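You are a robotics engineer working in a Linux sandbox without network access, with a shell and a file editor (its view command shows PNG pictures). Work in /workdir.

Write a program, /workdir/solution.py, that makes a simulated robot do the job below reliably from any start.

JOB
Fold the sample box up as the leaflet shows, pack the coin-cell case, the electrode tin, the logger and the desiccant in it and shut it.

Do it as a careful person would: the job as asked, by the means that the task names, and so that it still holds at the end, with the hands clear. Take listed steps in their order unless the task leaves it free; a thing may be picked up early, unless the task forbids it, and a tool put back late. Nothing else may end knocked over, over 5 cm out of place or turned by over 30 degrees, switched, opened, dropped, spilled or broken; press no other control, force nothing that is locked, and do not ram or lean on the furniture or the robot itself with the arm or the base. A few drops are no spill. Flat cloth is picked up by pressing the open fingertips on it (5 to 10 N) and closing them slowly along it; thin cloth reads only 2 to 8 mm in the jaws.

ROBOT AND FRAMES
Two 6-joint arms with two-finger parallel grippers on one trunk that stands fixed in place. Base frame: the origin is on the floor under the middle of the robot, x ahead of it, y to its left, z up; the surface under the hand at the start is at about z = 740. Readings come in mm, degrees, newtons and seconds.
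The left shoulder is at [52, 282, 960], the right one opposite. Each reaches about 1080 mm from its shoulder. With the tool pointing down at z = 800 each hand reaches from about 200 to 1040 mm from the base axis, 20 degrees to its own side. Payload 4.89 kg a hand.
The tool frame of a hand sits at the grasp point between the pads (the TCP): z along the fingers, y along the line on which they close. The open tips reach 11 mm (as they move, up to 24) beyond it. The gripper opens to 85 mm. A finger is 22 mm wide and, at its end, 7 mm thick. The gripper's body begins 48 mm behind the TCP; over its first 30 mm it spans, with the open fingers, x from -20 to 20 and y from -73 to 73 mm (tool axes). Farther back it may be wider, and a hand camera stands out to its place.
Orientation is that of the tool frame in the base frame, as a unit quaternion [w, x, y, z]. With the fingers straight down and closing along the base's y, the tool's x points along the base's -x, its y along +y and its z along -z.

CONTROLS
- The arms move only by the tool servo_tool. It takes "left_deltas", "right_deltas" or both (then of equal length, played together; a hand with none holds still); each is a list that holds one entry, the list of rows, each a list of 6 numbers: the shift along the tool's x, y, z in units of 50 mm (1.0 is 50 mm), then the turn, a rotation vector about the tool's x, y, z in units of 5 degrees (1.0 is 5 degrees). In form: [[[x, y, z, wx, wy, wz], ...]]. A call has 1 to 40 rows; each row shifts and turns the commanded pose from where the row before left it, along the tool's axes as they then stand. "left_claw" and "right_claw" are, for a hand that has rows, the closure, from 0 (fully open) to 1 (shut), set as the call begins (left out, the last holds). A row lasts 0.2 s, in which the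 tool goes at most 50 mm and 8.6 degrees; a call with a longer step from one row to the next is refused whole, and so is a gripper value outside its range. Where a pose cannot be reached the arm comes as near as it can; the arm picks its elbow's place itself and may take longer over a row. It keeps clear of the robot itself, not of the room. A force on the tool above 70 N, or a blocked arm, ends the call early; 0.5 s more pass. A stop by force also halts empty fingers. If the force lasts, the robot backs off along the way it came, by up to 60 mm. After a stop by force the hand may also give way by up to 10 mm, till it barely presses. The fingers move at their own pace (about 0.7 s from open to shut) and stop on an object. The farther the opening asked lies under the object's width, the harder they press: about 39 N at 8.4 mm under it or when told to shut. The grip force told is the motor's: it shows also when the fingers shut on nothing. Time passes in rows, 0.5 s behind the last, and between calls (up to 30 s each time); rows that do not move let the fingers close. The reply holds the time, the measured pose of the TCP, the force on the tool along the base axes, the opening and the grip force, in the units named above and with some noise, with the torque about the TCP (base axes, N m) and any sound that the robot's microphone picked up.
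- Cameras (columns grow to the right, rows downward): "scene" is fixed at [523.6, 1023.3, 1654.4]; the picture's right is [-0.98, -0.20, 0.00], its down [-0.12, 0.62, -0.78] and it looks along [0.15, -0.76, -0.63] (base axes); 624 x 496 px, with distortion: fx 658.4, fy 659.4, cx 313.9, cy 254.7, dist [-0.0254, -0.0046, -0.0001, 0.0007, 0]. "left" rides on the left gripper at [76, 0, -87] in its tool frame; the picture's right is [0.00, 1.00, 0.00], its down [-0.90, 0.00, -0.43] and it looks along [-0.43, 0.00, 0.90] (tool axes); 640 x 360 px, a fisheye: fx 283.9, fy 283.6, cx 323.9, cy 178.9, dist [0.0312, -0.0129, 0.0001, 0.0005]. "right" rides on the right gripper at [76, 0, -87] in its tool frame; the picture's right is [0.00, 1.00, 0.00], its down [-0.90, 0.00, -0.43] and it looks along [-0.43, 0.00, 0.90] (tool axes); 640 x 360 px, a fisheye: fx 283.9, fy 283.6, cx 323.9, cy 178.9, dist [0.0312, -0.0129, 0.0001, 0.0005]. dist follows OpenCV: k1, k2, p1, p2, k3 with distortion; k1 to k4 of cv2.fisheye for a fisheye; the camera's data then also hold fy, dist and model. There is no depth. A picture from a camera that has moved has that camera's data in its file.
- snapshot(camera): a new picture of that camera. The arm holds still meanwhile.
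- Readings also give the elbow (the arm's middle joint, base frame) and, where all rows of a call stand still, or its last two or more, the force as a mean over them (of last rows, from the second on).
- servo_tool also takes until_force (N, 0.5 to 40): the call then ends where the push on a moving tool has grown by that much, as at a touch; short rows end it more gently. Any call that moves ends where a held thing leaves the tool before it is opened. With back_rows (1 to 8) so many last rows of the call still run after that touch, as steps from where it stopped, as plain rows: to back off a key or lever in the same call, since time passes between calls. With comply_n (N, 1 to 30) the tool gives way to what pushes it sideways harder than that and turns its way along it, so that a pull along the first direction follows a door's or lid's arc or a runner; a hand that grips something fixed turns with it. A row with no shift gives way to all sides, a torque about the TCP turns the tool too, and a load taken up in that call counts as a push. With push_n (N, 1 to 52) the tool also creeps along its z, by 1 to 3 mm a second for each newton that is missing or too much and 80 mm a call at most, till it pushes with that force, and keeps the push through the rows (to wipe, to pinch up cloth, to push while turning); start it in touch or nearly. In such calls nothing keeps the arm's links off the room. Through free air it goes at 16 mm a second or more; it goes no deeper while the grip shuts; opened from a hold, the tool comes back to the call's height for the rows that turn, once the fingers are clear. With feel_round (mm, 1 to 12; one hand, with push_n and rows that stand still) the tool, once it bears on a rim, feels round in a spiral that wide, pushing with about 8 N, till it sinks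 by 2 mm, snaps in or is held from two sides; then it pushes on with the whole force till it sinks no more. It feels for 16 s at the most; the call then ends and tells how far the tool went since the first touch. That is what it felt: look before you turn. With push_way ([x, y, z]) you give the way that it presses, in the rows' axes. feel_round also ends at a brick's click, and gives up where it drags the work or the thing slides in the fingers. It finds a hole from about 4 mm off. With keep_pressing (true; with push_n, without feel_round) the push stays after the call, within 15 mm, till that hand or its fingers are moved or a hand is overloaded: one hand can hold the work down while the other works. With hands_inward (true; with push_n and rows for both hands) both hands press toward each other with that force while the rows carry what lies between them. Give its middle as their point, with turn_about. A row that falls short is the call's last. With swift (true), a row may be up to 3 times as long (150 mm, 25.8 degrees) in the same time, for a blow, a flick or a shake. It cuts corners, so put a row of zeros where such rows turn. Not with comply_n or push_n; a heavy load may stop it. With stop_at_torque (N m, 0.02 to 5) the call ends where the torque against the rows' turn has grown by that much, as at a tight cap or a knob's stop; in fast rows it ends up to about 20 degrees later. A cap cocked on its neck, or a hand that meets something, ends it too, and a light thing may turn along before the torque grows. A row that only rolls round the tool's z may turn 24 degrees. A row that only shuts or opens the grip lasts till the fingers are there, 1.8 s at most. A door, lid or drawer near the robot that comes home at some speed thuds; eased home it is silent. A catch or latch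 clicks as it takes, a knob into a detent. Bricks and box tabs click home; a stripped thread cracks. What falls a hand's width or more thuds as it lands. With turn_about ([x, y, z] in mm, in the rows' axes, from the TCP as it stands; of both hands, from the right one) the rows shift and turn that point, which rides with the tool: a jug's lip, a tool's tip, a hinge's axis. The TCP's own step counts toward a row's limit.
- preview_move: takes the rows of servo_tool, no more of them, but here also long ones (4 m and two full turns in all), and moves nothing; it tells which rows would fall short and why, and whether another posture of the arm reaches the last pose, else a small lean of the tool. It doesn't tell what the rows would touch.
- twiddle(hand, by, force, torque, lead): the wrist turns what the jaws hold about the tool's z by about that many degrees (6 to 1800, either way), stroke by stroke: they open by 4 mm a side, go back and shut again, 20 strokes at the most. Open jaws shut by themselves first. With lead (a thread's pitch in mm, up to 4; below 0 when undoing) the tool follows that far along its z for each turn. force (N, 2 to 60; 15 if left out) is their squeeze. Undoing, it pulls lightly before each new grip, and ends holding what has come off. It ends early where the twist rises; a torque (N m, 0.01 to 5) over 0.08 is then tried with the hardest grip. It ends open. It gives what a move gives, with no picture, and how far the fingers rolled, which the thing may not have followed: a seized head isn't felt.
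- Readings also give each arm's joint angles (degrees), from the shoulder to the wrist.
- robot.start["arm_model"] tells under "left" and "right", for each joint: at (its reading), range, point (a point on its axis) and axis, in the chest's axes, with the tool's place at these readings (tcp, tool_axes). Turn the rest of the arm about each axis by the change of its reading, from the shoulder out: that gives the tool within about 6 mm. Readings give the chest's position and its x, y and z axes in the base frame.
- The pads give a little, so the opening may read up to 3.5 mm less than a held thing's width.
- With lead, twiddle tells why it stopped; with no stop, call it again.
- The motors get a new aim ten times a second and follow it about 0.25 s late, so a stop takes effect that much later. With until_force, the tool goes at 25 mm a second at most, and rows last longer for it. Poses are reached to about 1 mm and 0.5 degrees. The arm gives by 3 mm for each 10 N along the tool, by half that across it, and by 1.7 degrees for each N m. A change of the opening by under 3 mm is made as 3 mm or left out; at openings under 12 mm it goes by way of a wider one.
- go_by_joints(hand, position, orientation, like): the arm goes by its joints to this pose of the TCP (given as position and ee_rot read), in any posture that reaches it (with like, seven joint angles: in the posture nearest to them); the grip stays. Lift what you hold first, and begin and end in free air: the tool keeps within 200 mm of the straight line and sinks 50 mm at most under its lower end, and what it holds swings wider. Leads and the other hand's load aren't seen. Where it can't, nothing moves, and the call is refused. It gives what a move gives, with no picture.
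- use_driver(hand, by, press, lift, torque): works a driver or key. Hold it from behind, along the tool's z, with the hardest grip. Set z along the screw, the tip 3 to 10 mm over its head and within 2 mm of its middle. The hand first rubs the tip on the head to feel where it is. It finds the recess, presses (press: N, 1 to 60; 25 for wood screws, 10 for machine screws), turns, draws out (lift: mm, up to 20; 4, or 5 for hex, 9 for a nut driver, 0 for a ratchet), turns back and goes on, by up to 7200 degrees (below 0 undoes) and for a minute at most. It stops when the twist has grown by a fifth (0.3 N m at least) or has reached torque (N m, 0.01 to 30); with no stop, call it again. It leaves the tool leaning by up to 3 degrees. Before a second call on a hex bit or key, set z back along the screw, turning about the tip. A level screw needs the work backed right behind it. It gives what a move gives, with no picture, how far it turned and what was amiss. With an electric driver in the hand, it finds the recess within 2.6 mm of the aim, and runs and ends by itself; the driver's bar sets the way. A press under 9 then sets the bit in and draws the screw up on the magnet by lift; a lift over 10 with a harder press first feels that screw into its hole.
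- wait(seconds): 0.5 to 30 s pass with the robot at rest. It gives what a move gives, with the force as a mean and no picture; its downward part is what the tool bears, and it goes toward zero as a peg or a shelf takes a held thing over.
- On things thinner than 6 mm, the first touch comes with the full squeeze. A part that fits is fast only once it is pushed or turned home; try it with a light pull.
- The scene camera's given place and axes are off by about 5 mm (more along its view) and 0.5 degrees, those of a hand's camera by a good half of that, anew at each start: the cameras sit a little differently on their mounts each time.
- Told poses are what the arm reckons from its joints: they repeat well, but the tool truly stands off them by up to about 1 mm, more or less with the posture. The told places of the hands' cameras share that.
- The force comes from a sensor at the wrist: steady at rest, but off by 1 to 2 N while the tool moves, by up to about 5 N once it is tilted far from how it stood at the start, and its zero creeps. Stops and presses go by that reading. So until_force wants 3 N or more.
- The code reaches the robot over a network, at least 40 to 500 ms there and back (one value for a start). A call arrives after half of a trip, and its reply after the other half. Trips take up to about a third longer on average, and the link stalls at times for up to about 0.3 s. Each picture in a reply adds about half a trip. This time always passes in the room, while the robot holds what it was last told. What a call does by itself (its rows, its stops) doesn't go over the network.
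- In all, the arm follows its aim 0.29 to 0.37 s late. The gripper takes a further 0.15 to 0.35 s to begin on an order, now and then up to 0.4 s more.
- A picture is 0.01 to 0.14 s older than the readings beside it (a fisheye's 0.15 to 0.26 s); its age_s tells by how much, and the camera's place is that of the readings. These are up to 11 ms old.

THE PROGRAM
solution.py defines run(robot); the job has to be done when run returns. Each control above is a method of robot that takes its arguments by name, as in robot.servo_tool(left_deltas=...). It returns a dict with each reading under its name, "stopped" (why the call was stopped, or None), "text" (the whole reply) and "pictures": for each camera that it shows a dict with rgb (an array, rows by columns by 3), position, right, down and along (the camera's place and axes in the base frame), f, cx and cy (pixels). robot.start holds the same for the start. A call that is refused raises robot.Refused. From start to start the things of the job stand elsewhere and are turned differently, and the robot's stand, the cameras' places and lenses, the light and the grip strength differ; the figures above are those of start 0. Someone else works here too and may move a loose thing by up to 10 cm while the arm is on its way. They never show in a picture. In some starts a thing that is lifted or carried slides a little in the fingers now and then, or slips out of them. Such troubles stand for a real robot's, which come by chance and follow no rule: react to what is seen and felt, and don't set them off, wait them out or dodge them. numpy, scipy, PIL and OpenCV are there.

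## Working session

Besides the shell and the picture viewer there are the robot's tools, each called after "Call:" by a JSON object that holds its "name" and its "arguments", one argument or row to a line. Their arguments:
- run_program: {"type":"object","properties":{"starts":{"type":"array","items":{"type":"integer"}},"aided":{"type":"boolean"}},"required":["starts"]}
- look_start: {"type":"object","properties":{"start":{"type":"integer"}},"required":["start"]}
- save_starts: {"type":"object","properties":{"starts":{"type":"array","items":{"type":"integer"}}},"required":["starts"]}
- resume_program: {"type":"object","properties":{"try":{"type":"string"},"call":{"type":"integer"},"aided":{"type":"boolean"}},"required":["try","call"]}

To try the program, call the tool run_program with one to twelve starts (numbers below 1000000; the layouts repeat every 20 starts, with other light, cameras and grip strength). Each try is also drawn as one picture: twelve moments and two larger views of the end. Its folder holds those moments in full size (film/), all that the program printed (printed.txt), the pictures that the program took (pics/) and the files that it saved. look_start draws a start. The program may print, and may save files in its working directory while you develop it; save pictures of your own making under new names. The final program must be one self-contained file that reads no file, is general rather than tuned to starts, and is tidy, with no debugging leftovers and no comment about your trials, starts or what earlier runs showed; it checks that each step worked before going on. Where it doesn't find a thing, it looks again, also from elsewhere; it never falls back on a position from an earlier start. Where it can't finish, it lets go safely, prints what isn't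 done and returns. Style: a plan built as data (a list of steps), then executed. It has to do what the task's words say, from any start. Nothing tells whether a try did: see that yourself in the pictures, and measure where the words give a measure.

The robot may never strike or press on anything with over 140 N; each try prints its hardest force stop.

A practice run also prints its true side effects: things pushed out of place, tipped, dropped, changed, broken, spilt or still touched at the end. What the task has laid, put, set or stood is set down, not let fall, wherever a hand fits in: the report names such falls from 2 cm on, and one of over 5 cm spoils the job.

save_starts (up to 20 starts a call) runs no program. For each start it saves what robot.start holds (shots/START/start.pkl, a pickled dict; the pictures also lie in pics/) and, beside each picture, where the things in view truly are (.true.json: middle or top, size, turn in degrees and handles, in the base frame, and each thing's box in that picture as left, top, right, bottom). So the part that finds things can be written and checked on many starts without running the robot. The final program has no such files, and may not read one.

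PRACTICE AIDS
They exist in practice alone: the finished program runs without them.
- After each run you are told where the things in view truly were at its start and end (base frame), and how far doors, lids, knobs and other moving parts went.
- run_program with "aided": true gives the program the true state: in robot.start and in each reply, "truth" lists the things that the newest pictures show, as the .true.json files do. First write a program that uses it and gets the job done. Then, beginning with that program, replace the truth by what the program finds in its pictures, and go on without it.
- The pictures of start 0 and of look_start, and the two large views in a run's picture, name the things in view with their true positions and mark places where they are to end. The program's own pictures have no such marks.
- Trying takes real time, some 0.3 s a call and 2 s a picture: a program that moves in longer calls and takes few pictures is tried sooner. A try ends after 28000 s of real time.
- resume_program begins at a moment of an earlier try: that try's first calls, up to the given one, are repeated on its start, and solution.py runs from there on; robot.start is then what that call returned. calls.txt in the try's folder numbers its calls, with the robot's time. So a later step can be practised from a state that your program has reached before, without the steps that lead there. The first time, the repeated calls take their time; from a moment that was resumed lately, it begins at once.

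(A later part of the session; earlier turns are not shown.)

```bash
cd /workdir; cat src/b_vision.py; cat dev/vt.py; cat dev/v3.py
```

```text
# ---------------------------------------------------------------- seeing

# Warmth is log(red / blue) above the bench's: it tells the surfaces apart whatever the shading.
BENCH, WHITE, BROWN = 0.0, 0.25, 0.7


class View:
    """A hand camera's picture, as colour measures that are NaN where the bench is hidden by something dark."""

    def __init__(self, hand, picture, gap, references):
        self.hand, self.picture = hand, picture
        self.mount(np.zeros(6))
        red, green, blue = np.log(cv2.GaussianBlur(picture["rgb"].astype(np.float32), (0, 0), 0.6) + 4).T
        measures = np.stack([red - blue, green - (red + blue) / 2, (red + green + blue) / 3]).transpose(0, 2, 1)
        clear = ~self.fingers(gap)
        if hand not in references:
            references[hand] = self.bench_colour(measures[:, clear & (measures[2] > 3.9)])
        measures -= references[hand][:, None, None]
        dark = (measures[2] < -0.85) & (np.abs(measures[0] - WHITE) < 0.4) & (measures[1] < 0.2)
        dark = cv2.dilate(cv2.morphologyEx(dark.astype(np.uint8), cv2.MORPH_OPEN, np.ones((3, 3))), np.ones((3, 3)))
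        self.dark = clear & (dark > 0)
        measures[:, ~clear | self.dark] = np.nan
        self.warmth, self.green, self.light = measures

    @staticmethod
    def bench_colour(pixels):
        """The bench is the coolest colour that covers a good part of the picture."""
        counts, edges = np.histogram(pixels[0], 60, (-0.9, 0.6))
        counts = np.convolve(counts, np.ones(3), "same")
        first = np.argmax(counts > 0.35 * counts.max())
        peak = edges[first + counts[first:first + 5].argmax()]
        return np.median(pixels[:, np.abs(pixels[0] - peak) < 0.07], axis=1)

    def mount(self, error):
        """Corrects the camera's told place by a shift and a turn in its own axes."""
        told = np.array([self.picture[k] for k in ("right", "down", "along")], float).T
        told = Rotation.from_matrix(told).as_matrix()
        self.place = self.picture["position"] + told @ error[:3]
        self.axes = told @ Rotation.from_rotvec(np.radians(error[3:])).as_matrix()

    def fingers(self, gap):
        """The pixels covered by this hand's own fingers."""
        mask = np.zeros(self.picture["rgb"].shape[:2], np.uint8)
        tip = TIP - tips_drawn_back(gap)
        right, down, along = EY, vec(-0.903, 0, -0.43), vec(-0.43, 0, 0.903)
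        for s in (1, -1):
            levels = [(tip + 2, gap / 2 - 2, gap / 2 + 10), (tip - 16, gap / 2 - 2, gap / 2 + 18),
                      (tip - 37, gap / 2 - 2, gap / 2 + 32), (-52, 0, 72)]
            for pair in zip(levels, levels[1:]):
                corners = np.array([(x, s * y, z) for z, *ys in pair for y in ys for x in (-20, 15 - 0.1 * z)])
                seen = (corners - (76, 0, -87)) @ np.array([right, down, along]).T
                cv2.fillConvexPoly(mask, cv2.convexHull(self.lens(seen).astype(np.int32)), 1)
        return mask > 0

    def spread(self, angle):
        return angle * np.polyval([*self.picture["dist"][::-1], 1], angle ** 2)

    def lens(self, seen):
        p = self.picture
        radius = np.hypot(seen[..., 0], seen[..., 1]) + 1e-9
        scale = self.spread(np.minimum(np.arctan2(radius, seen[..., 2]), 1.5)) / radius
        return seen[..., :2] * scale[..., None] * (p["f"], p["fy"]) + (p["cx"], p["cy"])

    def project(self, points):
        return self.lens((points - self.place) @ self.axes)

    def rays(self, pixels):
        p = self.picture
        flat = (pixels - vec(p["cx"], p["cy"])) / (p["f"], p["fy"])
        radius = np.linalg.norm(flat, axis=-1, keepdims=True) + 1e-9
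        angles = np.linspace(0, 1.5, 600)
        angle = np.interp(radius, self.spread(angles), angles)
        return np.concatenate([flat / radius * np.sin(angle), np.cos(angle)], -1) @ self.axes.T

    def on_plane(self, pixels, height):
        rays = self.rays(pixels)
        return (self.place + rays * (BENCH_Z + height - self.place[2]) / rays[..., 2:])[..., :2]

    def read(self, pixels, image=None, order=1):
        image = self.warmth if image is None else image.astype(np.float32)
        return map_coordinates(image, [pixels[..., 1], pixels[..., 0]], order=order, cval=np.nan)


class Slab:
    """A panel as a solid: its bounding planes with their colours, and marks along the rims of both faces."""

    def __init__(self, name):
        corners = np.array([(*c, 0) for c in PANELS[name].outline], float)
        creases = [p for n, p in PANELS.items() if p.parent and name in (n, p.parent)]
        planes, marks = [(*EZ, CARD / 2, BROWN), (*-EZ, CARD / 2, WHITE)], []
        for a, b in zip(corners, np.roll(corners, -1, 0)):
            length = np.linalg.norm(b - a)
            way = (b - a) / length
            out = np.cross(way, EZ) * np.sign(np.cross(way, EZ) @ (a - corners.mean(0)))
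            creased = any(np.abs(np.cross([a, b] - vec(*p.pivot, 0), p.axis)).max() < 0.1 for p in creases)
            planes.append((*out, out @ a, WHITE if creased else BROWN))
            marks += [(*(a + way * u + EZ * z), *way) for u in np.arange(3, length - 2, 5) for z in (CARD / 2, -CARD / 2)]
        planes, marks = np.array(planes), np.array(marks)
        self.normals, self.offsets, self.colours = planes[:, :3], planes[:, 3], planes[:, 4]
        self.marks, self.ways = marks[:, :3], marks[:, 3:]
        self.middle = corners.mean(0)
        self.radius = np.linalg.norm(corners - self.middle, axis=1).max() + CARD


SLABS = {name: Slab(name) for name in PANELS}


def render(view, box, rays):
    """The warmth and the distance that the box's model shows along these rays."""
    colour, depth = np.full(len(rays), BENCH), np.full(len(rays), np.inf)
    frames = box.frames()
    for name, slab in SLABS.items():
        axes, shift = frames[name]
        eye = (view.place - shift) @ axes
        sight = axes @ (slab.middle - eye)
        near = np.nonzero(sight @ sight - (rays @ sight) ** 2 < slab.radius ** 2)[0]
        slope = rays[near] @ (axes @ slab.normals.T) + 1e-12
        reach = (slab.offsets - slab.normals @ eye) / slope
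        entry = np.where(slope < 0, reach, 0)
        hit = (entry.max(1) < np.where(slope > 0, reach, np.inf).min(1)) & (entry.max(1) < depth[near])
        depth[near[hit]], colour[near[hit]] = entry[hit].max(1), slab.colours[entry[hit].argmax(1)]
    return colour, depth


class Edges:
    """The model's colour edges that a view shows, each matched with the nearest such edge in the picture."""

    def __init__(self, view, box, reach):
        frames = box.frames()
        self.view = view
        self.owner = np.concatenate([np.full(len(s.marks), i) for i, s in enumerate(SLABS.values())])
        self.marks = np.concatenate([s.marks for s in SLABS.values()])
        points = self.points(frames)
        pixels = view.project(points)
        along = view.project(points + np.concatenate([s.ways @ frames[n][0].T for n, s in SLABS.items()])) - pixels
        across = along[:, ::-1] * (1, -1) / (np.linalg.norm(along, axis=1, keepdims=True) + 1e-9)
        probes = pixels[:, None] + across[:, None] * vec(-2.5, -0.2, 0.2, 2.5)[:, None]
        colour, depth = (a.reshape(-1, 4) for a in render(view, box, view.rays(probes).reshape(-1, 3)))
        keep = (colour[:, 0] == colour[:, 1]) & (colour[:, 1] != colour[:, 2]) & (colour[:, 2] == colour[:, 3])
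        keep &= np.abs(depth[:, 1:3].min(1) - np.linalg.norm(points - view.place, axis=1)) < 3
        keep &= np.isfinite(view.read(probes)).all(1)
        pixels, across, before, after = pixels[keep], across[keep], colour[keep, :1], colour[keep, 3:]

        steps = np.arange(-reach - 3, reach + 4)
        rise = (view.read(pixels[:, None] + across[:, None] * steps[:, None]) - before) / (after - before)
        windows = np.lib.stride_tricks.sliding_window_view(np.nan_to_num(rise, nan=9), 7, axis=1)
        misfit = np.abs(windows - (0, 0, 0.15, 0.5, 0.85, 1, 1)).mean(2)
        best = (misfit + 0.01 * np.abs(steps[3:-3])).argmin(1)
        window = windows[np.arange(len(best)), best]
        low, high = window[:, :2].mean(1), window[:, 5:].mean(1)
        found = (misfit[np.arange(len(best)), best] < 0.35) & (high - low > 0.4)
        offset = steps[3:-3][best] + 1.5 - (window[:, 2:5].sum(1) - 3 * low) / np.maximum(high - low, 0.4)

        self.expected = int(keep.sum())
        self.owner, self.marks, self.across = self.owner[keep][found], self.marks[keep][found], across[found]
        self.targets = (pixels + across * offset[:, None])[found]

    def points(self, frames):
        axes, shifts = (np.array([frames[name][i] for name in SLABS])[self.owner] for i in (0, 1))
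        return np.einsum("nij,nj->ni", axes, self.marks) + shifts

    def errors(self, frames):
        return ((self.view.project(self.points(frames)) - self.targets) * self.across).sum(1)


def fit_box(views, box, creases=(), mounts=None, reaches=(10, 5, 3)):
    """Fits the box's place, these creases and, if given, the cameras' mounts to the edges in the views.

    Gives the box and the share of its edges that were found where they belong.
    """
    start = np.r_[box.pose, [box.angles[c] for c in creases], np.zeros(12 if mounts else 0)]
    slack = np.r_[30, 30, 10, [15] * len(creases), [1.5, 1.5, 1.5, 0.15, 0.15, 0.15] * (2 if mounts else 0)]

    def model(values):
        if mounts:
            mounts.update(zip(HANDS, values[-12:].reshape(2, 6)))
            for view in views:
                view.mount(mounts[view.hand])
        return box.changed(values[:3], zip(creases, values[3:]))

    def errors(values, soft):
        frames = model(values).frames()
        raw = np.concatenate([e.errors(frames) for e in edges])
        return np.r_[np.sign(raw) * soft * np.sqrt(np.log1p((raw / soft) ** 2)), (values - start) / slack]

    values = start
    for reach in reaches:
        edges = [Edges(view, model(values), reach) for view in views]
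        values = least_squares(errors, values, args=(reach / 5,), x_scale=slack, max_nfev=12, ftol=1e-4).x
    frames = model(values).frames()
    close = sum((np.abs(e.errors(frames)) < 1.5).sum() for e in edges)
    return model(values), close / max(40, sum(e.expected for e in edges))


def pixel_grid(view, stride):
    rows, columns = np.nonzero(np.isfinite(view.warmth[::stride, ::stride]))
    return np.c_[columns, rows] * stride, view.warmth[rows * stride, columns * stride]


def mismatch(seen, drawn):
    return np.minimum(np.abs(seen - drawn), 0.25)


def best_match(views, boxes):
    """Of several states of the box, the one whose colours match the views best."""
    costs = np.zeros(len(boxes))
    for view in views:
        pixels, seen = pixel_grid(view, 3)
        rays = view.rays(pixels)
        costs += [mismatch(seen, render(view, box, rays)[0]).sum() for box in boxes]
    return boxes[int(costs.argmin())]


def search_box(views, box, span, turns):
    """Tries the box at all places within the span and at these turns, for the best match of its colours."""
    samples = []
    for view in views:
        rays = view.rays(pixel_grid(view, 6)[0])
        colour, depth = render(view, box, rays)
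        hit = np.nonzero(np.isfinite(depth))[0]
        hit = hit[::len(hit) // 250 + 1]
        samples.append((box.local(view.place + rays[hit] * depth[hit, None]), colour[hit]))
    for step, angles in ((span / 10, turns), (span / 40, np.arange(-4, 4.1, 1))):
        offsets = np.arange(-10, 11) * step
        shifts = np.array([(x, y, 0) for x in offsets for y in offsets])
        gains = np.zeros((len(angles), len(shifts)))
        for i, angle in enumerate(angles):
            for view, (points, colour) in zip(views, samples):
                placed = box.changed(box.pose + EZ * angle).world(points) + shifts[:, None]
                seen = view.read(view.project(placed), order=0)
                gains[i] += np.nansum(0.17 - mismatch(seen, colour), axis=1)
        i, j = np.unravel_index(gains.argmax(), gains.shape)
        box = box.changed(box.pose + shifts[j] + EZ * angles[i])
    return box
import json,pickle,time,sys,glob
from PIL import Image
src=''.join(open('/workdir/src/'+f).read() for f in ('a_base.py','b_vision.py'))
exec(compile(src,'src','exec'))
TIP=23.8
def tips_drawn_back(g): return TIP-np.interp(g,[0,15,30,42,55,70,85],[23.8,23.8,23.2,22,20,16.3,11])
np.set_printoptions(suppress=True,precision=2,linewidth=200)
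def loadpic(path):
    p=json.load(open(path[:-4]+'.json')); p['rgb']=np.array(Image.open(path).convert('RGB')); return p
def draw(view,box,scale=2):
    im=cv2.resize(view.picture['rgb'],None,fx=scale,fy=scale,interpolation=cv2.INTER_CUBIC)
    bad=cv2.resize(np.isnan(view.warmth).astype(np.uint8),None,fx=scale,fy=scale)>0
    im[bad]=im[bad]//2+np.array([60,0,60],np.uint8)
    e=Edges(view,box,4); fr=box.frames(); px=view.project(e.points(fr)); er=e.errors(fr)
    for p,r,a in zip(px,er,e.across):
        q=(p+.5)*scale-.5; t=q-a*r*scale*5
        cv2.line(im,tuple((q*16).astype(int)),tuple((t*16).astype(int)),(255,0,0),1,cv2.LINE_AA,4); cv2.circle(im,tuple((q*16).astype(int)),12,(0,255,0),-1,8,4)
    return im
def save(ims,n=1,path='/workdir/pics/a.png'):
    ims=list(ims)+[ims[0]*0]*(-len(ims)%n)
    cv2.imwrite(path,np.vstack([np.hstack(ims[i:i+n]) for i in range(0,len(ims),n)])[...,::-1])
exec(open('vt.py').read())
P=json.load(open('trueposes.json'))
for k in range(0,20):
    st=pickle.load(open('../shots/%d/start.pkl'%k,'rb')); refs={}
    vs=[View(h,st['pictures'][h],85,refs) for h in HANDS]
    t=time.time(); b=Box(*(P[k]+vec(40,-60,0)))
    b=search_box(vs,b,150,np.arange(-180,180,8)); t1=time.time()-t; c=b.pose-P[k]
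    m={h:np.zeros(6) for h in HANDS}
    b,q=fit_box(vs,b,mounts=m)
    print(k,c,b.pose-P[k],round(q,2),m['left'],m['right'],round(t1,1),round(time.time()-t,1))
    if k==3: save([draw(v,b) for v in vs])
```

```bash
cd /workdir/dev; cat lib1.py steps.py
```

```text
import numpy as np, cv2, pickle, json
from scipy.spatial.transform import Rotation as Rot

def unit(v):
    v=np.asarray(v,float); return v/np.linalg.norm(v)
def quat_mat(q):
    return Rot.from_quat([q[1],q[2],q[3],q[0]]).as_matrix()
def mat_quat(R):
    q=Rot.from_matrix(R).as_quat(); return [float(q[3]),float(q[0]),float(q[1]),float(q[2])]
def rot(axis,deg):
    return Rot.from_rotvec(unit(axis)*np.radians(deg)).as_matrix()
def sind(a): return np.sin(np.radians(a))
def cosd(a): return np.cos(np.radians(a))
DOWN=np.array([[-1.,0,0],[0,1,0],[0,0,-1]])
CAMP=np.array([76.,0,-87]); CAMZ=unit([-0.43,0,0.9028])
EX,EY,EZ=np.eye(3)
TIP=23.8
def ori(cam,lean=0,toward=0):
    """tool down, its camera on the side of azimuth cam, then leaned by lean with the wrist toward azimuth toward"""
    return rot([-sind(toward),cosd(toward),0],lean)@rot(EZ,cam-180)@DOWN
SHORT={'right side':'RS','left side':'LS','right front ear':'RFE','left front ear':'LFE','right back ear':'RBE','left back ear':'LBE','front wall':'FW','wall top':'WT','inner wall':'IW','back wall':'BW','lid':'LID','lid flap':'FL','right lid wing':'RW','left lid wing':'LW'}
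class Bot:
    def __init__(s,robot):
        s.r=robot; s.last=robot.start
        s.frame([0,0],0); s.cmd={}; s.pinned={}
        for h in ('left','right'): s.sync(h)
    def sync(s,h):
        p,R=s.meas(h); F=R.T@np.array(s.last[h+'_contact_force'])
        if np.linalg.norm(F)>3: p=p-R@(F*np.array([.38,.38,.38]))
        s.cmd[h]=(p,R)
    def frame(s,o,yaw):
        s.o=np.array([o[0],o[1],740.]); s.m=1 if cosd(yaw)>0 else -1
        s.B=rot(EZ,yaw)@np.diag([s.m,1,1]); s.M=np.diag([1,s.m,1]); s.yaw=yaw
    def shift(s,d):
        d=np.array(d,float); s.o=s.o+s.B@d; s.pinned={h:(w[0]-d,w[1]) for h,w in s.pinned.items()}
    def true_frame(s):
        for t in s.last['truth']:
            if t['name']=='sample box': s.frame(t['centre'],t['yaw']); return t
    def meas(s,h):
        return np.array(s.last[h+'_position'],float), quat_mat(s.last[h+'_ee_rot'])
    def world(s,tip,Q):
        R=s.B@Q@s.M; return s.o+s.B@np.asarray(tip,float)-R[:,2]*TIP,R
    def local(s,p,R):
        return s.B.T@(p+R[:,2]*TIP-s.o), s.B.T@R@s.M
    def tip(s,h): return s.local(*s.meas(h))[0]
    def aim(s,h): return s.local(*s.cmd[h])
    def path(s,h,way,step,turn):
        t,Q=s.aim(h); out=[]
        for w in way:
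            u=np.array(w[0],float); P=w[1] if w[1] is not None else Q
            st=w[2] if len(w)>2 else step
            rv=Rot.from_matrix(Q.T@P).as_rotvec()
            n=max(1,int(np.ceil(max(np.linalg.norm(u-t)/st,np.degrees(np.linalg.norm(rv))/turn)-1e-6)))
            for i in range(1,n+1): out.append((t+(u-t)*i/n,Q@Rot.from_rotvec(rv*i/n).as_matrix()))
            t,Q=u,P
        return out
    def go(s,tag='',step=45,turn=8.5,left=None,right=None,carrying=False,**kw):
        paths={h:s.path(h,w,step,turn) for h,w in (('left',left),('right',right)) if w}
        for h in paths: s.pinned.pop(h,None)
        for h,w in s.pinned.items():
            if np.linalg.norm(w[0]-s.aim(h)[0])>0.1: paths[h]=[w]
        while any(paths.values()):
            n=min(40,max(len(p) for p in paths.values())); a={}
            for h in paths:
                rows=[]; p,R=s.cmd[h]
                for w in paths[h][:n]:
                    q,Q=s.world(*w)
                    rows.append([float(x) for x in np.r_[R.T@(q-p)/50,np.degrees(Rot.from_matrix(R.T@Q).as_rotvec())/5]]); p,R=q,Q
                a[h+'_deltas']=[rows+[[0.]*6]*(n-len(rows))]; s.cmd[h]=(p,R)
            s.last=s.r.servo_tool(**a,**kw); st=s.last['stopped']
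            if st:
                for h in s.cmd: s.sync(h)
                for h,w in s.pinned.items(): paths.setdefault(h,[w])
                if carrying or 'left the tool' not in st: break
                s.show('(let go)')
                n=int(st.split('row ')[1].split()[0])-1
                paths={h:s.path(h,p[n:] or p[-1:],48,8.55) for h,p in paths.items()}
            else: paths={h:p[n:] for h,p in paths.items() if p[n:]}
        if tag is not None: s.show(tag,[h for h,w in (('left',left),('right',right)) if w])
        return s.last
    def show(s,tag,hs=('left','right')):
        o=tag
        for h in hs:
            e=s.tip(h)-s.aim(h)[0]; a=np.degrees(np.linalg.norm(Rot.from_matrix(s.meas(h)[1].T@s.cmd[h][1]).as_rotvec()))
            o+=' |%s %s'%(h[0],s.tip(h).round(1))+(' e%s a%.1f'%(e.round(1),a) if np.linalg.norm(e)>1.5 or a>1.5 else '')+' F%s'%(s.B.T@np.array(s.last[h+'_contact_force'])).round(1)
        st=s.last['stopped']
        if st and 'as much as was asked' in st: st='touch'
        extra=[l for l in s.last['text'].split('\n') if not l.startswith(('time','left_','right_','chest','left joints','right joints','stopped'))]
        print(o,st or '',*extra)
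    def angles(s,tag=''):
        o=tag+' '
        for t in s.last.get('truth',[]):
            if 'now' in t and abs(t['now'])>0.4: o+='%s=%.0f '%(SHORT[t['name'][11:]],t['now'])
            if t['name']=='sample box':
                o+='box%s y%.0f t%s '%((s.B.T@(np.array(t['centre'])-s.o)).round(0),(t['yaw']-s.yaw+180)%360-180,t['tilt'])
        print('   ',o)
    def need(s,**lim):
        d={SHORT[t['name'][11:]]:t['now'] for t in s.last['truth'] if 'now' in t}
        for k,v in lim.items(): assert d.get(k,999)>v,(k,d.get(k))
    def snap(s,c,tag=None):
        s.last={**s.last,**s.r.snapshot(camera=c)}
        if tag is not None: s.angles(tag)
        return s.last['pictures'][c]
np.set_printoptions(suppress=True)
F,B='right','left'
def V(b,tag,eye=(-350,-450,450),at=(0,0,30)):
    if hasattr(type(b.r),'view'): b.r.view(b.o+b.B@eye,b.o+b.B@at,tag=tag)
def mv(b,h,way,tag=None,gap=None,**kw):
    if gap is not None: kw[h+'_claw']=1-gap/85
    return b.go(tag,**{h:way},**kw)
def up(b,h,z): return (np.r_[b.aim(h)[0][:2],max(z,b.aim(h)[0][2])],None)
def force(b,h): return b.B.T@np.array(b.last[h+'_contact_force'])
def hold(b,h,x,y,Q,via=(),gap=55,high=70,brace=(0,0)):
    mv(b,h,list(via)+[((x,y,high),Q),((x,y,10),None,30),((x,y,-14),None,8)],'press',gap=gap)
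    t,Q=b.aim(h); b.pinned[h]=(t+np.r_[(force(b,h)[:2]+brace)/2.7,0],Q)
def lift(b,h,hinge,out,r,Q,bite=8,high=70,via=(),clear=8):
    hinge=np.array([*hinge,0.]); out=np.array([*out,0.]); along=np.cross(EZ,out)
    def pose(u,z,s=0,yaw=0,roll=0):
        R=rot(EZ,yaw)@rot(out,roll)
        return (hinge+out*u+EZ*z+along*22*s-R@(along*22*s-11*out),R@Q)
    q=r-bite
    mv(b,h,list(via)+[pose(r+clear,high,1,5),pose(r+clear,6,1,5),pose(r+8,6,1,5)+(12,),pose(r+6,-3,1,5)+(5,),pose(q,-3,1,5)+(5,)],'bite',gap=30)
    for k in range(3):
        if force(b,h)@out>4: break
        mv(b,h,[pose(q-4*k-4,-3,1,5)],'more')
    d=(b.tip(h)-pose(r,0,1,5)[0])@out; print('   edge',d.round(1)); b.shift(d*out)
    way=[pose(q,-3,1,5),pose(q,7,1,5,8),pose(q,0,-1,-3,8)]
    way+=[pose((q+k)*cosd(a),r*sind(a)-7,-1,-3*f,8*f) for a,k,f in ((16,0,1),(26,1,.5),(36,3,0),(48,5,0))]
    return pose,way
def side(b,s):
    if s>0: hold(b,F,-18*s,-35,ori(-90,25,-90),via=[up(b,F,70)],gap=52,brace=(8*s,0))
    else: hold(b,F,-18*s,-35,ori(-90,25,-90),via=[up(b,F,10)+(12,),up(b,F,25)],high=25,gap=56,brace=(8*s,0))
    pose,way=lift(b,B,(84*s,5),(s,0),51,ori(180),high=90)
    Q=ori(180)
    P=lambda a,r=42:((s*(84+r*cosd(a)+1.4*sind(a)+11),30,1.4+r*sind(a)-1.4*cosd(a)),Q)
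    mv(b,B,way+[(pose(12,32)[0]+EY*10,Q,12),P(115,38)+(12,)])
    mv(b,B,[P(130),P(140),P(147),P(155)],'over',gap=0); b.angles()
    t=b.tip(B); a=np.degrees(np.arctan2(t[2]-1.4,abs(t[0])-95))+2.3; print(a)
    mv(b,B,[P(155+np.clip(1.1*(154-a),-4,8))]*22,'over'); b.angles(); V(b,'side over')
    mv(b,B,[P(125),((115*s,30,50),Q),((120*s,30,90),Q)],gap=12); b.angles()
def ear(b,h,s,e,xf=68,dwell=14):
    Q=ori(180); P=lambda x,y,z=17:((x*s,y*e,z),Q)
    mv(b,h,[P(136,106,75),P(136,106,17)+(30,),P(122,124),P(98,128),P(72,124),P(52,106),P(46,80),P(48,62),P(xf-11,60)+(6,)]+[P(xf-11,60)]*dwell,'ear',gap=0); b.angles(); V(b,'ear')
    mv(b,h,[P(44,66),P(42,100),P(45,115,45),P(60,115,75)],gap=10); b.angles()
def nudge(b,h,s):
    Q=ori(180); P=lambda x,z:((x*s,-55,z),Q)
    mv(b,h,[P(118,80),P(118,36),P(95,36)+(8,),P(95,36),P(95,36),P(112,36)+(8,),P(112,80)],gap=14); b.angles('nudged')
def front(b):
    E=(-500,-200,250)
    pose,way=lift(b,F,(0,-89),(0,-1),106,ori(-90),bite=5)
    way+=[pose(50,85)+(20,),pose(25,90)+(15,),pose(2,92)+(12,)]+[pose(-43*sind(a),54+43*cosd(a)) for a in (15,30,45,60,72,80)]
    mv(b,F,way); b.last=b.r.wait(seconds=2); b.show('crease',[F]); b.angles(); V(b,'crease',E)
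    mv(b,F,[pose(-20,95),pose(20,115),pose(75,100)]); b.angles()
def roll(b):
    E=(-500,-200,250)
    def at(u,z,lean,g):
        c=np.array([0,cosd(lean),sind(lean)]); Q=ori(180,lean,-90)
        return np.array([0,-89+u,z])+c*g/2+Q[:,2]*(g/44)**2*2,Q
    g=44
    mv(b,F,[at(-85,45,50,g),at(-65,32,50,g)],gap=g); V(b,'pre',E)
    mv(b,F,[at(-10,42,50,g)+(15,)],'up'); b.angles(); V(b,'up',E)
    mv(b,F,[at(-10,35,42,g)+(5,)],'68'); b.angles(); V(b,'68',E)
    mv(b,F,[at(-8,29,34,g)+(5,)],'90'); b.angles(); V(b,'90',E)
    mv(b,F,[at(-5,24,26,g)+(5,),at(-2,16,15,g)+(5,)],'130'); b.angles(); V(b,'130',E)
    mv(b,F,[at(-2,14,8,22)]*2,'22',gap=22); b.angles(); V(b,'down',E)
    Q=ori(180)
    mv(b,F,[((0,-82,15),Q)]*3+[((0,-83,18),Q),((0,-85,22),Q),((0,-86,23),Q),((0,-86,23),Q)],'shut',gap=0); b.angles(); V(b,'shut',E); print(b.last[F+'_finger_gap'])
    y=b.tip(F)[1]
    mv(b,F,[((0,y,3),Q,5)],'push'); b.angles(); print(b.last[F+'_finger_gap'])
    mv(b,F,[((0,y,17),Q)]*3+[((0,y,70),Q)],gap=30); b.angles(); V(b,'done',E)
    mv(b,F,[((0,y,70),Q)]*2+[((0,y,56),Q),((0,y,43),Q,5)],'ridge',gap=0); b.angles()
    mv(b,F,[((0,y,100),Q)],gap=20); b.angles()
```

```bash
cd /workdir/dev; cat steps2.py steps3.py; cat t9.py t14.py t15.py; cat pr.sh
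```

```text
def overfold(b,h,hinge,out,r,Q,way,target,dwell,slide=0):
    hinge=np.array([*hinge,0.]); out=np.array([*out,0.])
    P=lambda a,k=r-9:(hinge+EY*slide+out*(k*cosd(a)+1.4*sind(a)+11)+EZ*(1.4+k*sind(a)-1.4*cosd(a)),Q)
    mv(b,h,way+[P(115,r-13)+(12,)],'115'); b.angles()
    mv(b,h,[P(130),P(142),P(153),P(163),P(target)],'over',gap=0); b.angles()
    mv(b,h,[P(target)]*dwell,'over'); b.angles(); V(b,'over',at=hinge)
    mv(b,h,[P(150),P(125),(hinge+EY*slide+out*31+EZ*(r-1),Q),(hinge+EY*slide+out*36+EZ*90,Q)],gap=12); b.angles()
def wing(b,s):
    if s>0: hold(b,F,-12*s,212,ori(-90,21,-90),via=[up(b,F,100),((0,150,110),ori(-90,21,-90))],gap=46,brace=(8*s,0))
    else: hold(b,F,-12*s,212,ori(-90,21,-90),via=[up(b,F,10)+(12,),up(b,F,25)],high=25,gap=50,brace=(8*s,0))
    Q=ori(180)
    pose,way=lift(b,B,(79.6*s,255),(s,0),42,Q,high=90)
    overfold(b,B,(79.6*s,255),(s,0),42,Q,way+[(pose(10,26)[0]+EY*8,Q,12)],168,18,13)
def flap(b):
    Q=ori(90)
    pose,way=lift(b,B,(0,308.2),(0,1),43,Q,high=90)
    overfold(b,B,(0,308.2),(0,1),43,Q,way+[(pose(10,26)[0],Q,12)],180,28)
def backwall(b,held=False):
    if not held: hold(b,F,0,-20,ori(-90,20,-90),via=[up(b,F,10)+(12,),up(b,F,100)],high=100,gap=60)
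    Q=ori(90)
    pose,way=lift(b,B,(0,89),(0,1),220.6,Q,bite=4,high=90)
    E=((-600,150,300),(0,120,80))
    way=way[:3]+[pose(216.6*cosd(5),220.6*sind(5)-7,-1,-3,8)]+[ramp(a,l,k,r) for a,l,k,r in ((7,8,7,217),(9,16,8,217.5),(11,24,9,218),(13,32,12,218),(16,40,18,218),(22,40,28,218),(30,40,34,218))]
    mv(b,B,way[:4],'5'); b.angles(); mv(b,B,way[4:],'30',turn=4.01,step=14); b.angles(); V(b,'30',*E)
    way=[ramp(a,l,34) for a,l in ((40,36),(50,28),(60,20),(70,12),(80,4),(88,0),(94,0))]
    mv(b,B,way[:2],'50',turn=4.01); b.angles(); mv(b,B,way[2:]+way[-1:]*5,'up',turn=4.01); b.angles(); V(b,'up',*E)
    mv(b,B,[ramp(a,0,30) for a in (85,70,55,45)]+[((0,320,130),None),((0,320,260),None)],'away'); b.angles(); V(b,'away',*E)
def ramp(a,lean,k,r=220.6):
    Q=ori(90,lean,90)
    return np.array([0,89+r*cosd(a),1.4+r*sind(a)])+Q[:,0]*11+Q[:,2]*k,Q
def close(b):
    E=((-600,-100,300),(0,50,80))
    Q=ori(-90,25,-90)
    mv(b,F,[up(b,F,150),((0,-95,150),Q),((0,-95,90),Q),((0,-95,62),Q),((0,-95,47),Q,5)],'hold',gap=50); b.pinned[F]=b.aim(F); V(b,'hold',*E)
    Q=ori(90); r=220.6
    P=lambda u,z:((0,89+u+11,z),Q)
    mv(b,B,[up(b,B,260),P(225,260),P(225,100)]+[P(r*cosd(a),r*sind(a)-22) for a in (35,45,55,65,75,85,90)],'up',gap=30); b.angles(); V(b,'up',*E)
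    L=lambda a,k=140:P(-k*sind(a)+1.4*cosd(a),52.7+k*cosd(a)+1.4*sind(a))
    for aa in ((10,20,30,40,50),(58,65),(70,74),(78,),(82,),(86,),(90,),(92,)):
        mv(b,B,[L(a,np.interp(a,[0,60,75,90],[146,135,120,120])) for a in aa],'lid %d'%aa[-1]); b.angles(); V(b,'lid',*E)
    mv(b,B,[up(b,B,150)]); mv(b,F,[up(b,F,150)]); b.angles(); V(b,'end',*E)

SLOT={'coin-cell case':(-29,30,51),'electrode tin':(40.5,30,53),'logger':(-30,-30,34),'desiccant':(38,-30,36)}
def pack(b,name,x,y,yaw):
    h='right' if y<0 else 'left'; sx,sy,w=SLOT[name]
    p=b.B.T@(np.array([x,y,740])-b.o); a=(yaw-b.yaw-90)%180+90 if 'tin' not in name else 180
    Q=ori(a); high=260 if p[1]>60 else 110
    mv(b,h,[up(b,h,high),((p[0],p[1],high),Q),((p[0],p[1],40),Q),((p[0],p[1],4),Q,15)],'at',gap=w+20)
    mv(b,h,[b.aim(h)]*4,'grip',gap=w-9); print(b.last[h+'_finger_gap'],b.last[h+'_grip_force'])
    Q=ori(180)
    mv(b,h,[up(b,h,100),((p[0],min(p[1],30),100),None),((sx,sy,100),Q),((sx,sy,25),Q,25),((sx,sy,6.5),Q,7)],'set',carrying=True)
    mv(b,h,[b.aim(h)]*3+[up(b,h,40)+(15,),up(b,h,130)],'free',gap=w+4); b.angles(); V(b,name)
    if not hasattr(type(b.r),'view'): b.snap(h)
    print([(t['name'],(b.B.T@(np.array(t['centre'])-b.o)).round(0)) for t in b.last['truth'] if t['name'] in SLOT])
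def tipback(g): return TIP-np.interp(g,[0,15,30,42,55,70,85],[23.8,23.8,23.2,22,20,16.3,11])
def flap(b):
    Q=ori(90)
    pose,way=lift(b,B,(0,308.2),(0,1),43,Q,high=90)
    P=lambda a,k=30:(np.array([0,308.2+k*cosd(a)+1.4*sind(a)+11,1.4+k*sind(a)-1.4*cosd(a)]),Q)
    mv(b,B,way+[(pose(10,26)[0],Q,12),P(110)+(12,)],'110'); b.angles()
    mv(b,B,[((0,335,30),Q,15),((0,365,42),Q,15),((0,375,70),Q)],gap=40); b.angles()
def backwall(b,held=False,fl=54):
    if not held: hold(b,F,0,-15,ori(-90,27,-90),via=[up(b,F,10)+(12,),up(b,F,100)],high=100,gap=60)
    E=((-600,150,300),(0,160,80))
    def grip(a,f,k=21):
        d=a+f
        return np.array([0,89+(219.2+min(a/8,2.5))*cosd(a)+k*cosd(d),1.4+(219.2+min(a/8,2.5))*sind(a)+k*sind(d)]),ori(180,90-d,90)
    mv(b,B,[up(b,B,80),grip(0,fl,90),grip(0,fl,50),grip(0,fl)+(15,)],'at flap',gap=34); b.angles(); V(b,'at',*E)
    mv(b,B,[grip(0,fl)]*3,'pinch',gap=0); b.angles(); print(b.last[B+'_finger_gap'])
    F_=lambda a:np.interp(a,[0,30,90],[fl,fl,38])
    mv(b,B,[grip(a,F_(a)) for a in range(5,46,5)],'45',carrying=True); b.angles(); V(b,'45',*E)
    mv(b,B,[grip(a,F_(a)) for a in list(range(50,90,5))+[88]*8],'88',carrying=True); b.angles(); V(b,'88',*E)
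    mv(b,B,[grip(a,F_(a)) for a in range(82,39,-6)]+[grip(38,fl)],'back',carrying=True); b.angles()
    mv(b,B,[grip(38,fl)]*3+[grip(38,fl,70),up(b,B,260)],'away',gap=40); b.angles(); V(b,'away',*E)
def close(b,g=70,wall=-75):
    E=((-600,-100,250),(0,40,80))
    def Wl(y,z,lean=15):
        Q=ori(-90,lean,-90); return np.array([0,y,z])+Q[:,0]*11+Q[:,2]*tipback(50),Q
    mv(b,F,[up(b,F,150),Wl(-120,150,45),Wl(-110,46,45),Wl(-91.5,46,45)+(10,)],'stop',gap=50); b.cmd[B]=b.meas(B); V(b,'stop',*E)
    def front(p,lean=40,k=7):
        Q=ori(180,lean,90)
        return np.array([0,p[0],p[1]])+(g/2+k)*np.array([0,cosd(lean),-sind(lean)])+Q[:,2]*tipback(g),Q
    r=205
    arc=lambda a:front((89+r*cosd(a)+1.4*sind(a),1.4+r*sind(a)-1.4*cosd(a)))
    lid=lambda th,s:front((89-s*cosd(th)+1.4*sind(th),52.7+s*sind(th)+1.4*cosd(th)))
    def straddle(th,y=91):
        lean=th+np.degrees(np.arcsin((1.4-2*sind(th)+11*cosd(th))/g))
        return front((y,41.7),lean,-g)
    mv(b,B,[up(b,B,260),front((340,260)),front((340,95)),front((290,85))]+[arc(a) for a in (26,34,42,50,58,66,74,82,90)],'up',gap=g); b.angles(); V(b,'up',*E)
    mv(b,B,[lid(th,s) for th,s in ((80,140),(70,125),(60,110),(50,96))],'50'); b.angles(); V(b,'50',*E)
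    mv(b,B,[lid(44,88),lid(38,80)+(10,),straddle(30,93)+(8,),straddle(24,91.5)+(6,)],'24',turn=3); b.angles(); V(b,'21',*E)
    G=60
    def vee(th,psi,e,y0,lift=0):
        """one finger on the lid, the other e before its front edge"""
        fwd=np.array([0,-cosd(th),sind(th)]); n=np.array([0,sind(th),cosd(th)]); Q=ori(180,psi-th,-90)
        c=np.array([0,y0,52.7])+fwd*(168+e-G/2*cosd(psi))+n*(1.4+lift-G/2*sind(psi))
        return c+Q[:,2]*tipback(G),Q
    mv(b,F,[Wl(-125,46,45)+(15,),((0,-170,130),ori(-135,30,-90)),vee(24,23,50,89,50),vee(24,23,32,89,22)],'over',gap=G); b.angles(); V(b,'over',*E)
    b.cmd[F]=b.meas(F)
    b.go('take',**{F:[vee(24,23,32,89,8)+(8,),vee(22,23,30,88,0)+(5,)],B:[straddle(24,88)+(1,)]}); b.angles(); V(b,'take',*E)
    stop=lambda y:front((y,47),46,-g)
    mv(b,B,[stop(87.5)],'stop',turn=4); b.angles()
    b.go('fold',**{F:[vee(21,23,10,86)+(7,)],B:[stop(86)+(.5,)]}); b.angles(); V(b,'fold',*E)
    b.go('fold',**{F:[vee(20,23,0,85)+(5,)],B:[stop(84.5)+(.5,)]},turn=4); b.angles(); V(b,'fold',*E)
    b.go('fold',**{F:[vee(19,23,-7,84)+(5,)],B:[stop(83.5)+(.5,)]},turn=4); b.angles(); V(b,'fold',*E)
    for th in (14,9.5):
        mv(b,F,[vee(th,23,-7,84)+(5,)],'lid %d'%th); b.show('',[B]); b.angles(); V(b,'lid %d'%th,*E)
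    mv(b,F,[vee(9.5,23,10,84)+(6,),vee(9.5,23,30,84)+(10,)],'off'); b.angles(); V(b,'off',*E)
    mv(b,F,[vee(a,23,30,84) for a in (7,5,3,1,-1,-2,-2.5)]+[vee(-2.5,23,30,84)]*8,'home'); b.angles(); V(b,'home',*E)
    t=b.aim(B)[0]
    mv(b,B,[(t+(0,6,2),None,3),(t+(0,40,30),None,15),(t+(0,100,130),None)]); b.angles()
    mv(b,F,[vee(0,23,30,84,8)+(3,)]); b.angles()
    mv(b,F,[vee(0,23,60,84,130)]); b.angles(); V(b,'end',*E)
IT={'coin-cell case':(697,-307,79),'electrode tin':(610,-288,47),'logger':(853,273,90),'desiccant':(751,183,65)}
MOCK=dict(items=IT)
def run(robot):
    b=begin(robot)
    b.snap('right')
    side(b,1); b.need(RS=70); side(b,-1); b.need(LS=70)
    ear(b,B,-1,1,69,14); ear(b,B,1,1,69,14)
    mv(b,F,[up(b,F,80),((0,-200,100),ori(180))],gap=62)
    b.snap('right','back ears'); b.need(LBE=60,RBE=60)
    hold(b,B,0,25,ori(90,20,90),gap=70)
    ear(b,F,-1,-1); nudge(b,F,-1); ear(b,F,1,-1); nudge(b,F,1); b.need(LFE=60,RFE=60)
    front(b); b.need(FW=30); roll(b)
    mv(b,B,[up(b,B,10)+(12,),up(b,B,120),((120,330,150),ori(180))],gap=75)
    mv(b,F,[((40,0,220),ori(180))]); b.snap('right','tray'); b.true_frame(); b.snap('left')
    wing(b,1); b.need(RW=70); wing(b,-1); b.need(LW=70); flap(b); b.need(FL=70)
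    backwall(b); b.need(BW=25)
    mv(b,F,[up(b,F,10)+(12,),up(b,F,120),((40,0,220),ori(180))],gap=70); b.snap('right','open box'); b.true_frame()
    for n in ('coin-cell case','electrode tin'): pack(b,n,*IT[n])
    mv(b,F,[((0,-250,200),None)])
    for n in ('logger','desiccant'): pack(b,n,*IT[n])
    b.true_frame(); mv(b,B,[up(b,B,260),((0,200,260),ori(90))])
    close(b); b.snap('left','end')
IT={'coin-cell case':(697,-307,79),'electrode tin':(610,-288,47),'logger':(853,273,90),'desiccant':(751,183,65)}
def run(robot):
    b=Bot(robot); b.frame([535.34,-11.9],-0.487); b.snap('right'); b.true_frame(); b.angles()
    Q=ori(90)
    mv(b,F,[up(b,F,220),((0,-150,200),None)])
    mv(b,B,[((84,40,150),Q),((84,40,70),Q),((84,40,30),Q,20)],'at side',gap=30); mv(b,B,[b.aim(B)]*3,'pinch',gap=0); b.angles()
    mv(b,B,[((114,40,30),Q,10)],'moved'); b.angles()
    mv(b,B,[b.aim(B)]*3+[up(b,B,120)],gap=30); b.snap('left','moved'); b.true_frame(); mv(b,B,[((120,330,150),ori(180))])
    wing(b,1); b.need(RW=70); wing(b,-1); b.need(LW=70); flap(b); b.snap('left','flap')
    backwall(b); b.snap('left','bw')
    mv(b,F,[up(b,F,10)+(12,),up(b,F,120),((40,0,220),ori(180))],gap=70); b.snap('right','open box'); b.true_frame()
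    for n in ('coin-cell case','electrode tin'): pack(b,n,*IT[n])
    mv(b,F,[((0,-250,200),None)])
    for n in ('logger','desiccant'): pack(b,n,*IT[n])
    b.true_frame(); mv(b,B,[up(b,B,260),((0,200,260),ori(180))])
    close(b); b.snap('left','end'); b.last=robot.wait(seconds=10); b.snap('left','end'); b.snap('scene','end')
def run(robot):
    b=Bot(robot); b.frame([570,-18],-1); b.snap('left'); b.true_frame(); b.angles(); b.show('start')
    mv(b,B,[up(b,B,260),((0,200,260),ori(180))])
    close(b); b.snap('left','end'); b.last=robot.wait(seconds=20); b.snap('left','end'); b.snap('right','end')
cd /workdir; d=$(ls -d runs/* | tail -1); cut -c1-260 $d/printed.txt | sed 's/RS=90 //; s/LS=90 //; s/RFE=90 //; s/LFE=90 //; s/IW=90 //; s/WT=89 //; s/FW=89 //; s/stops so far.*//'
```

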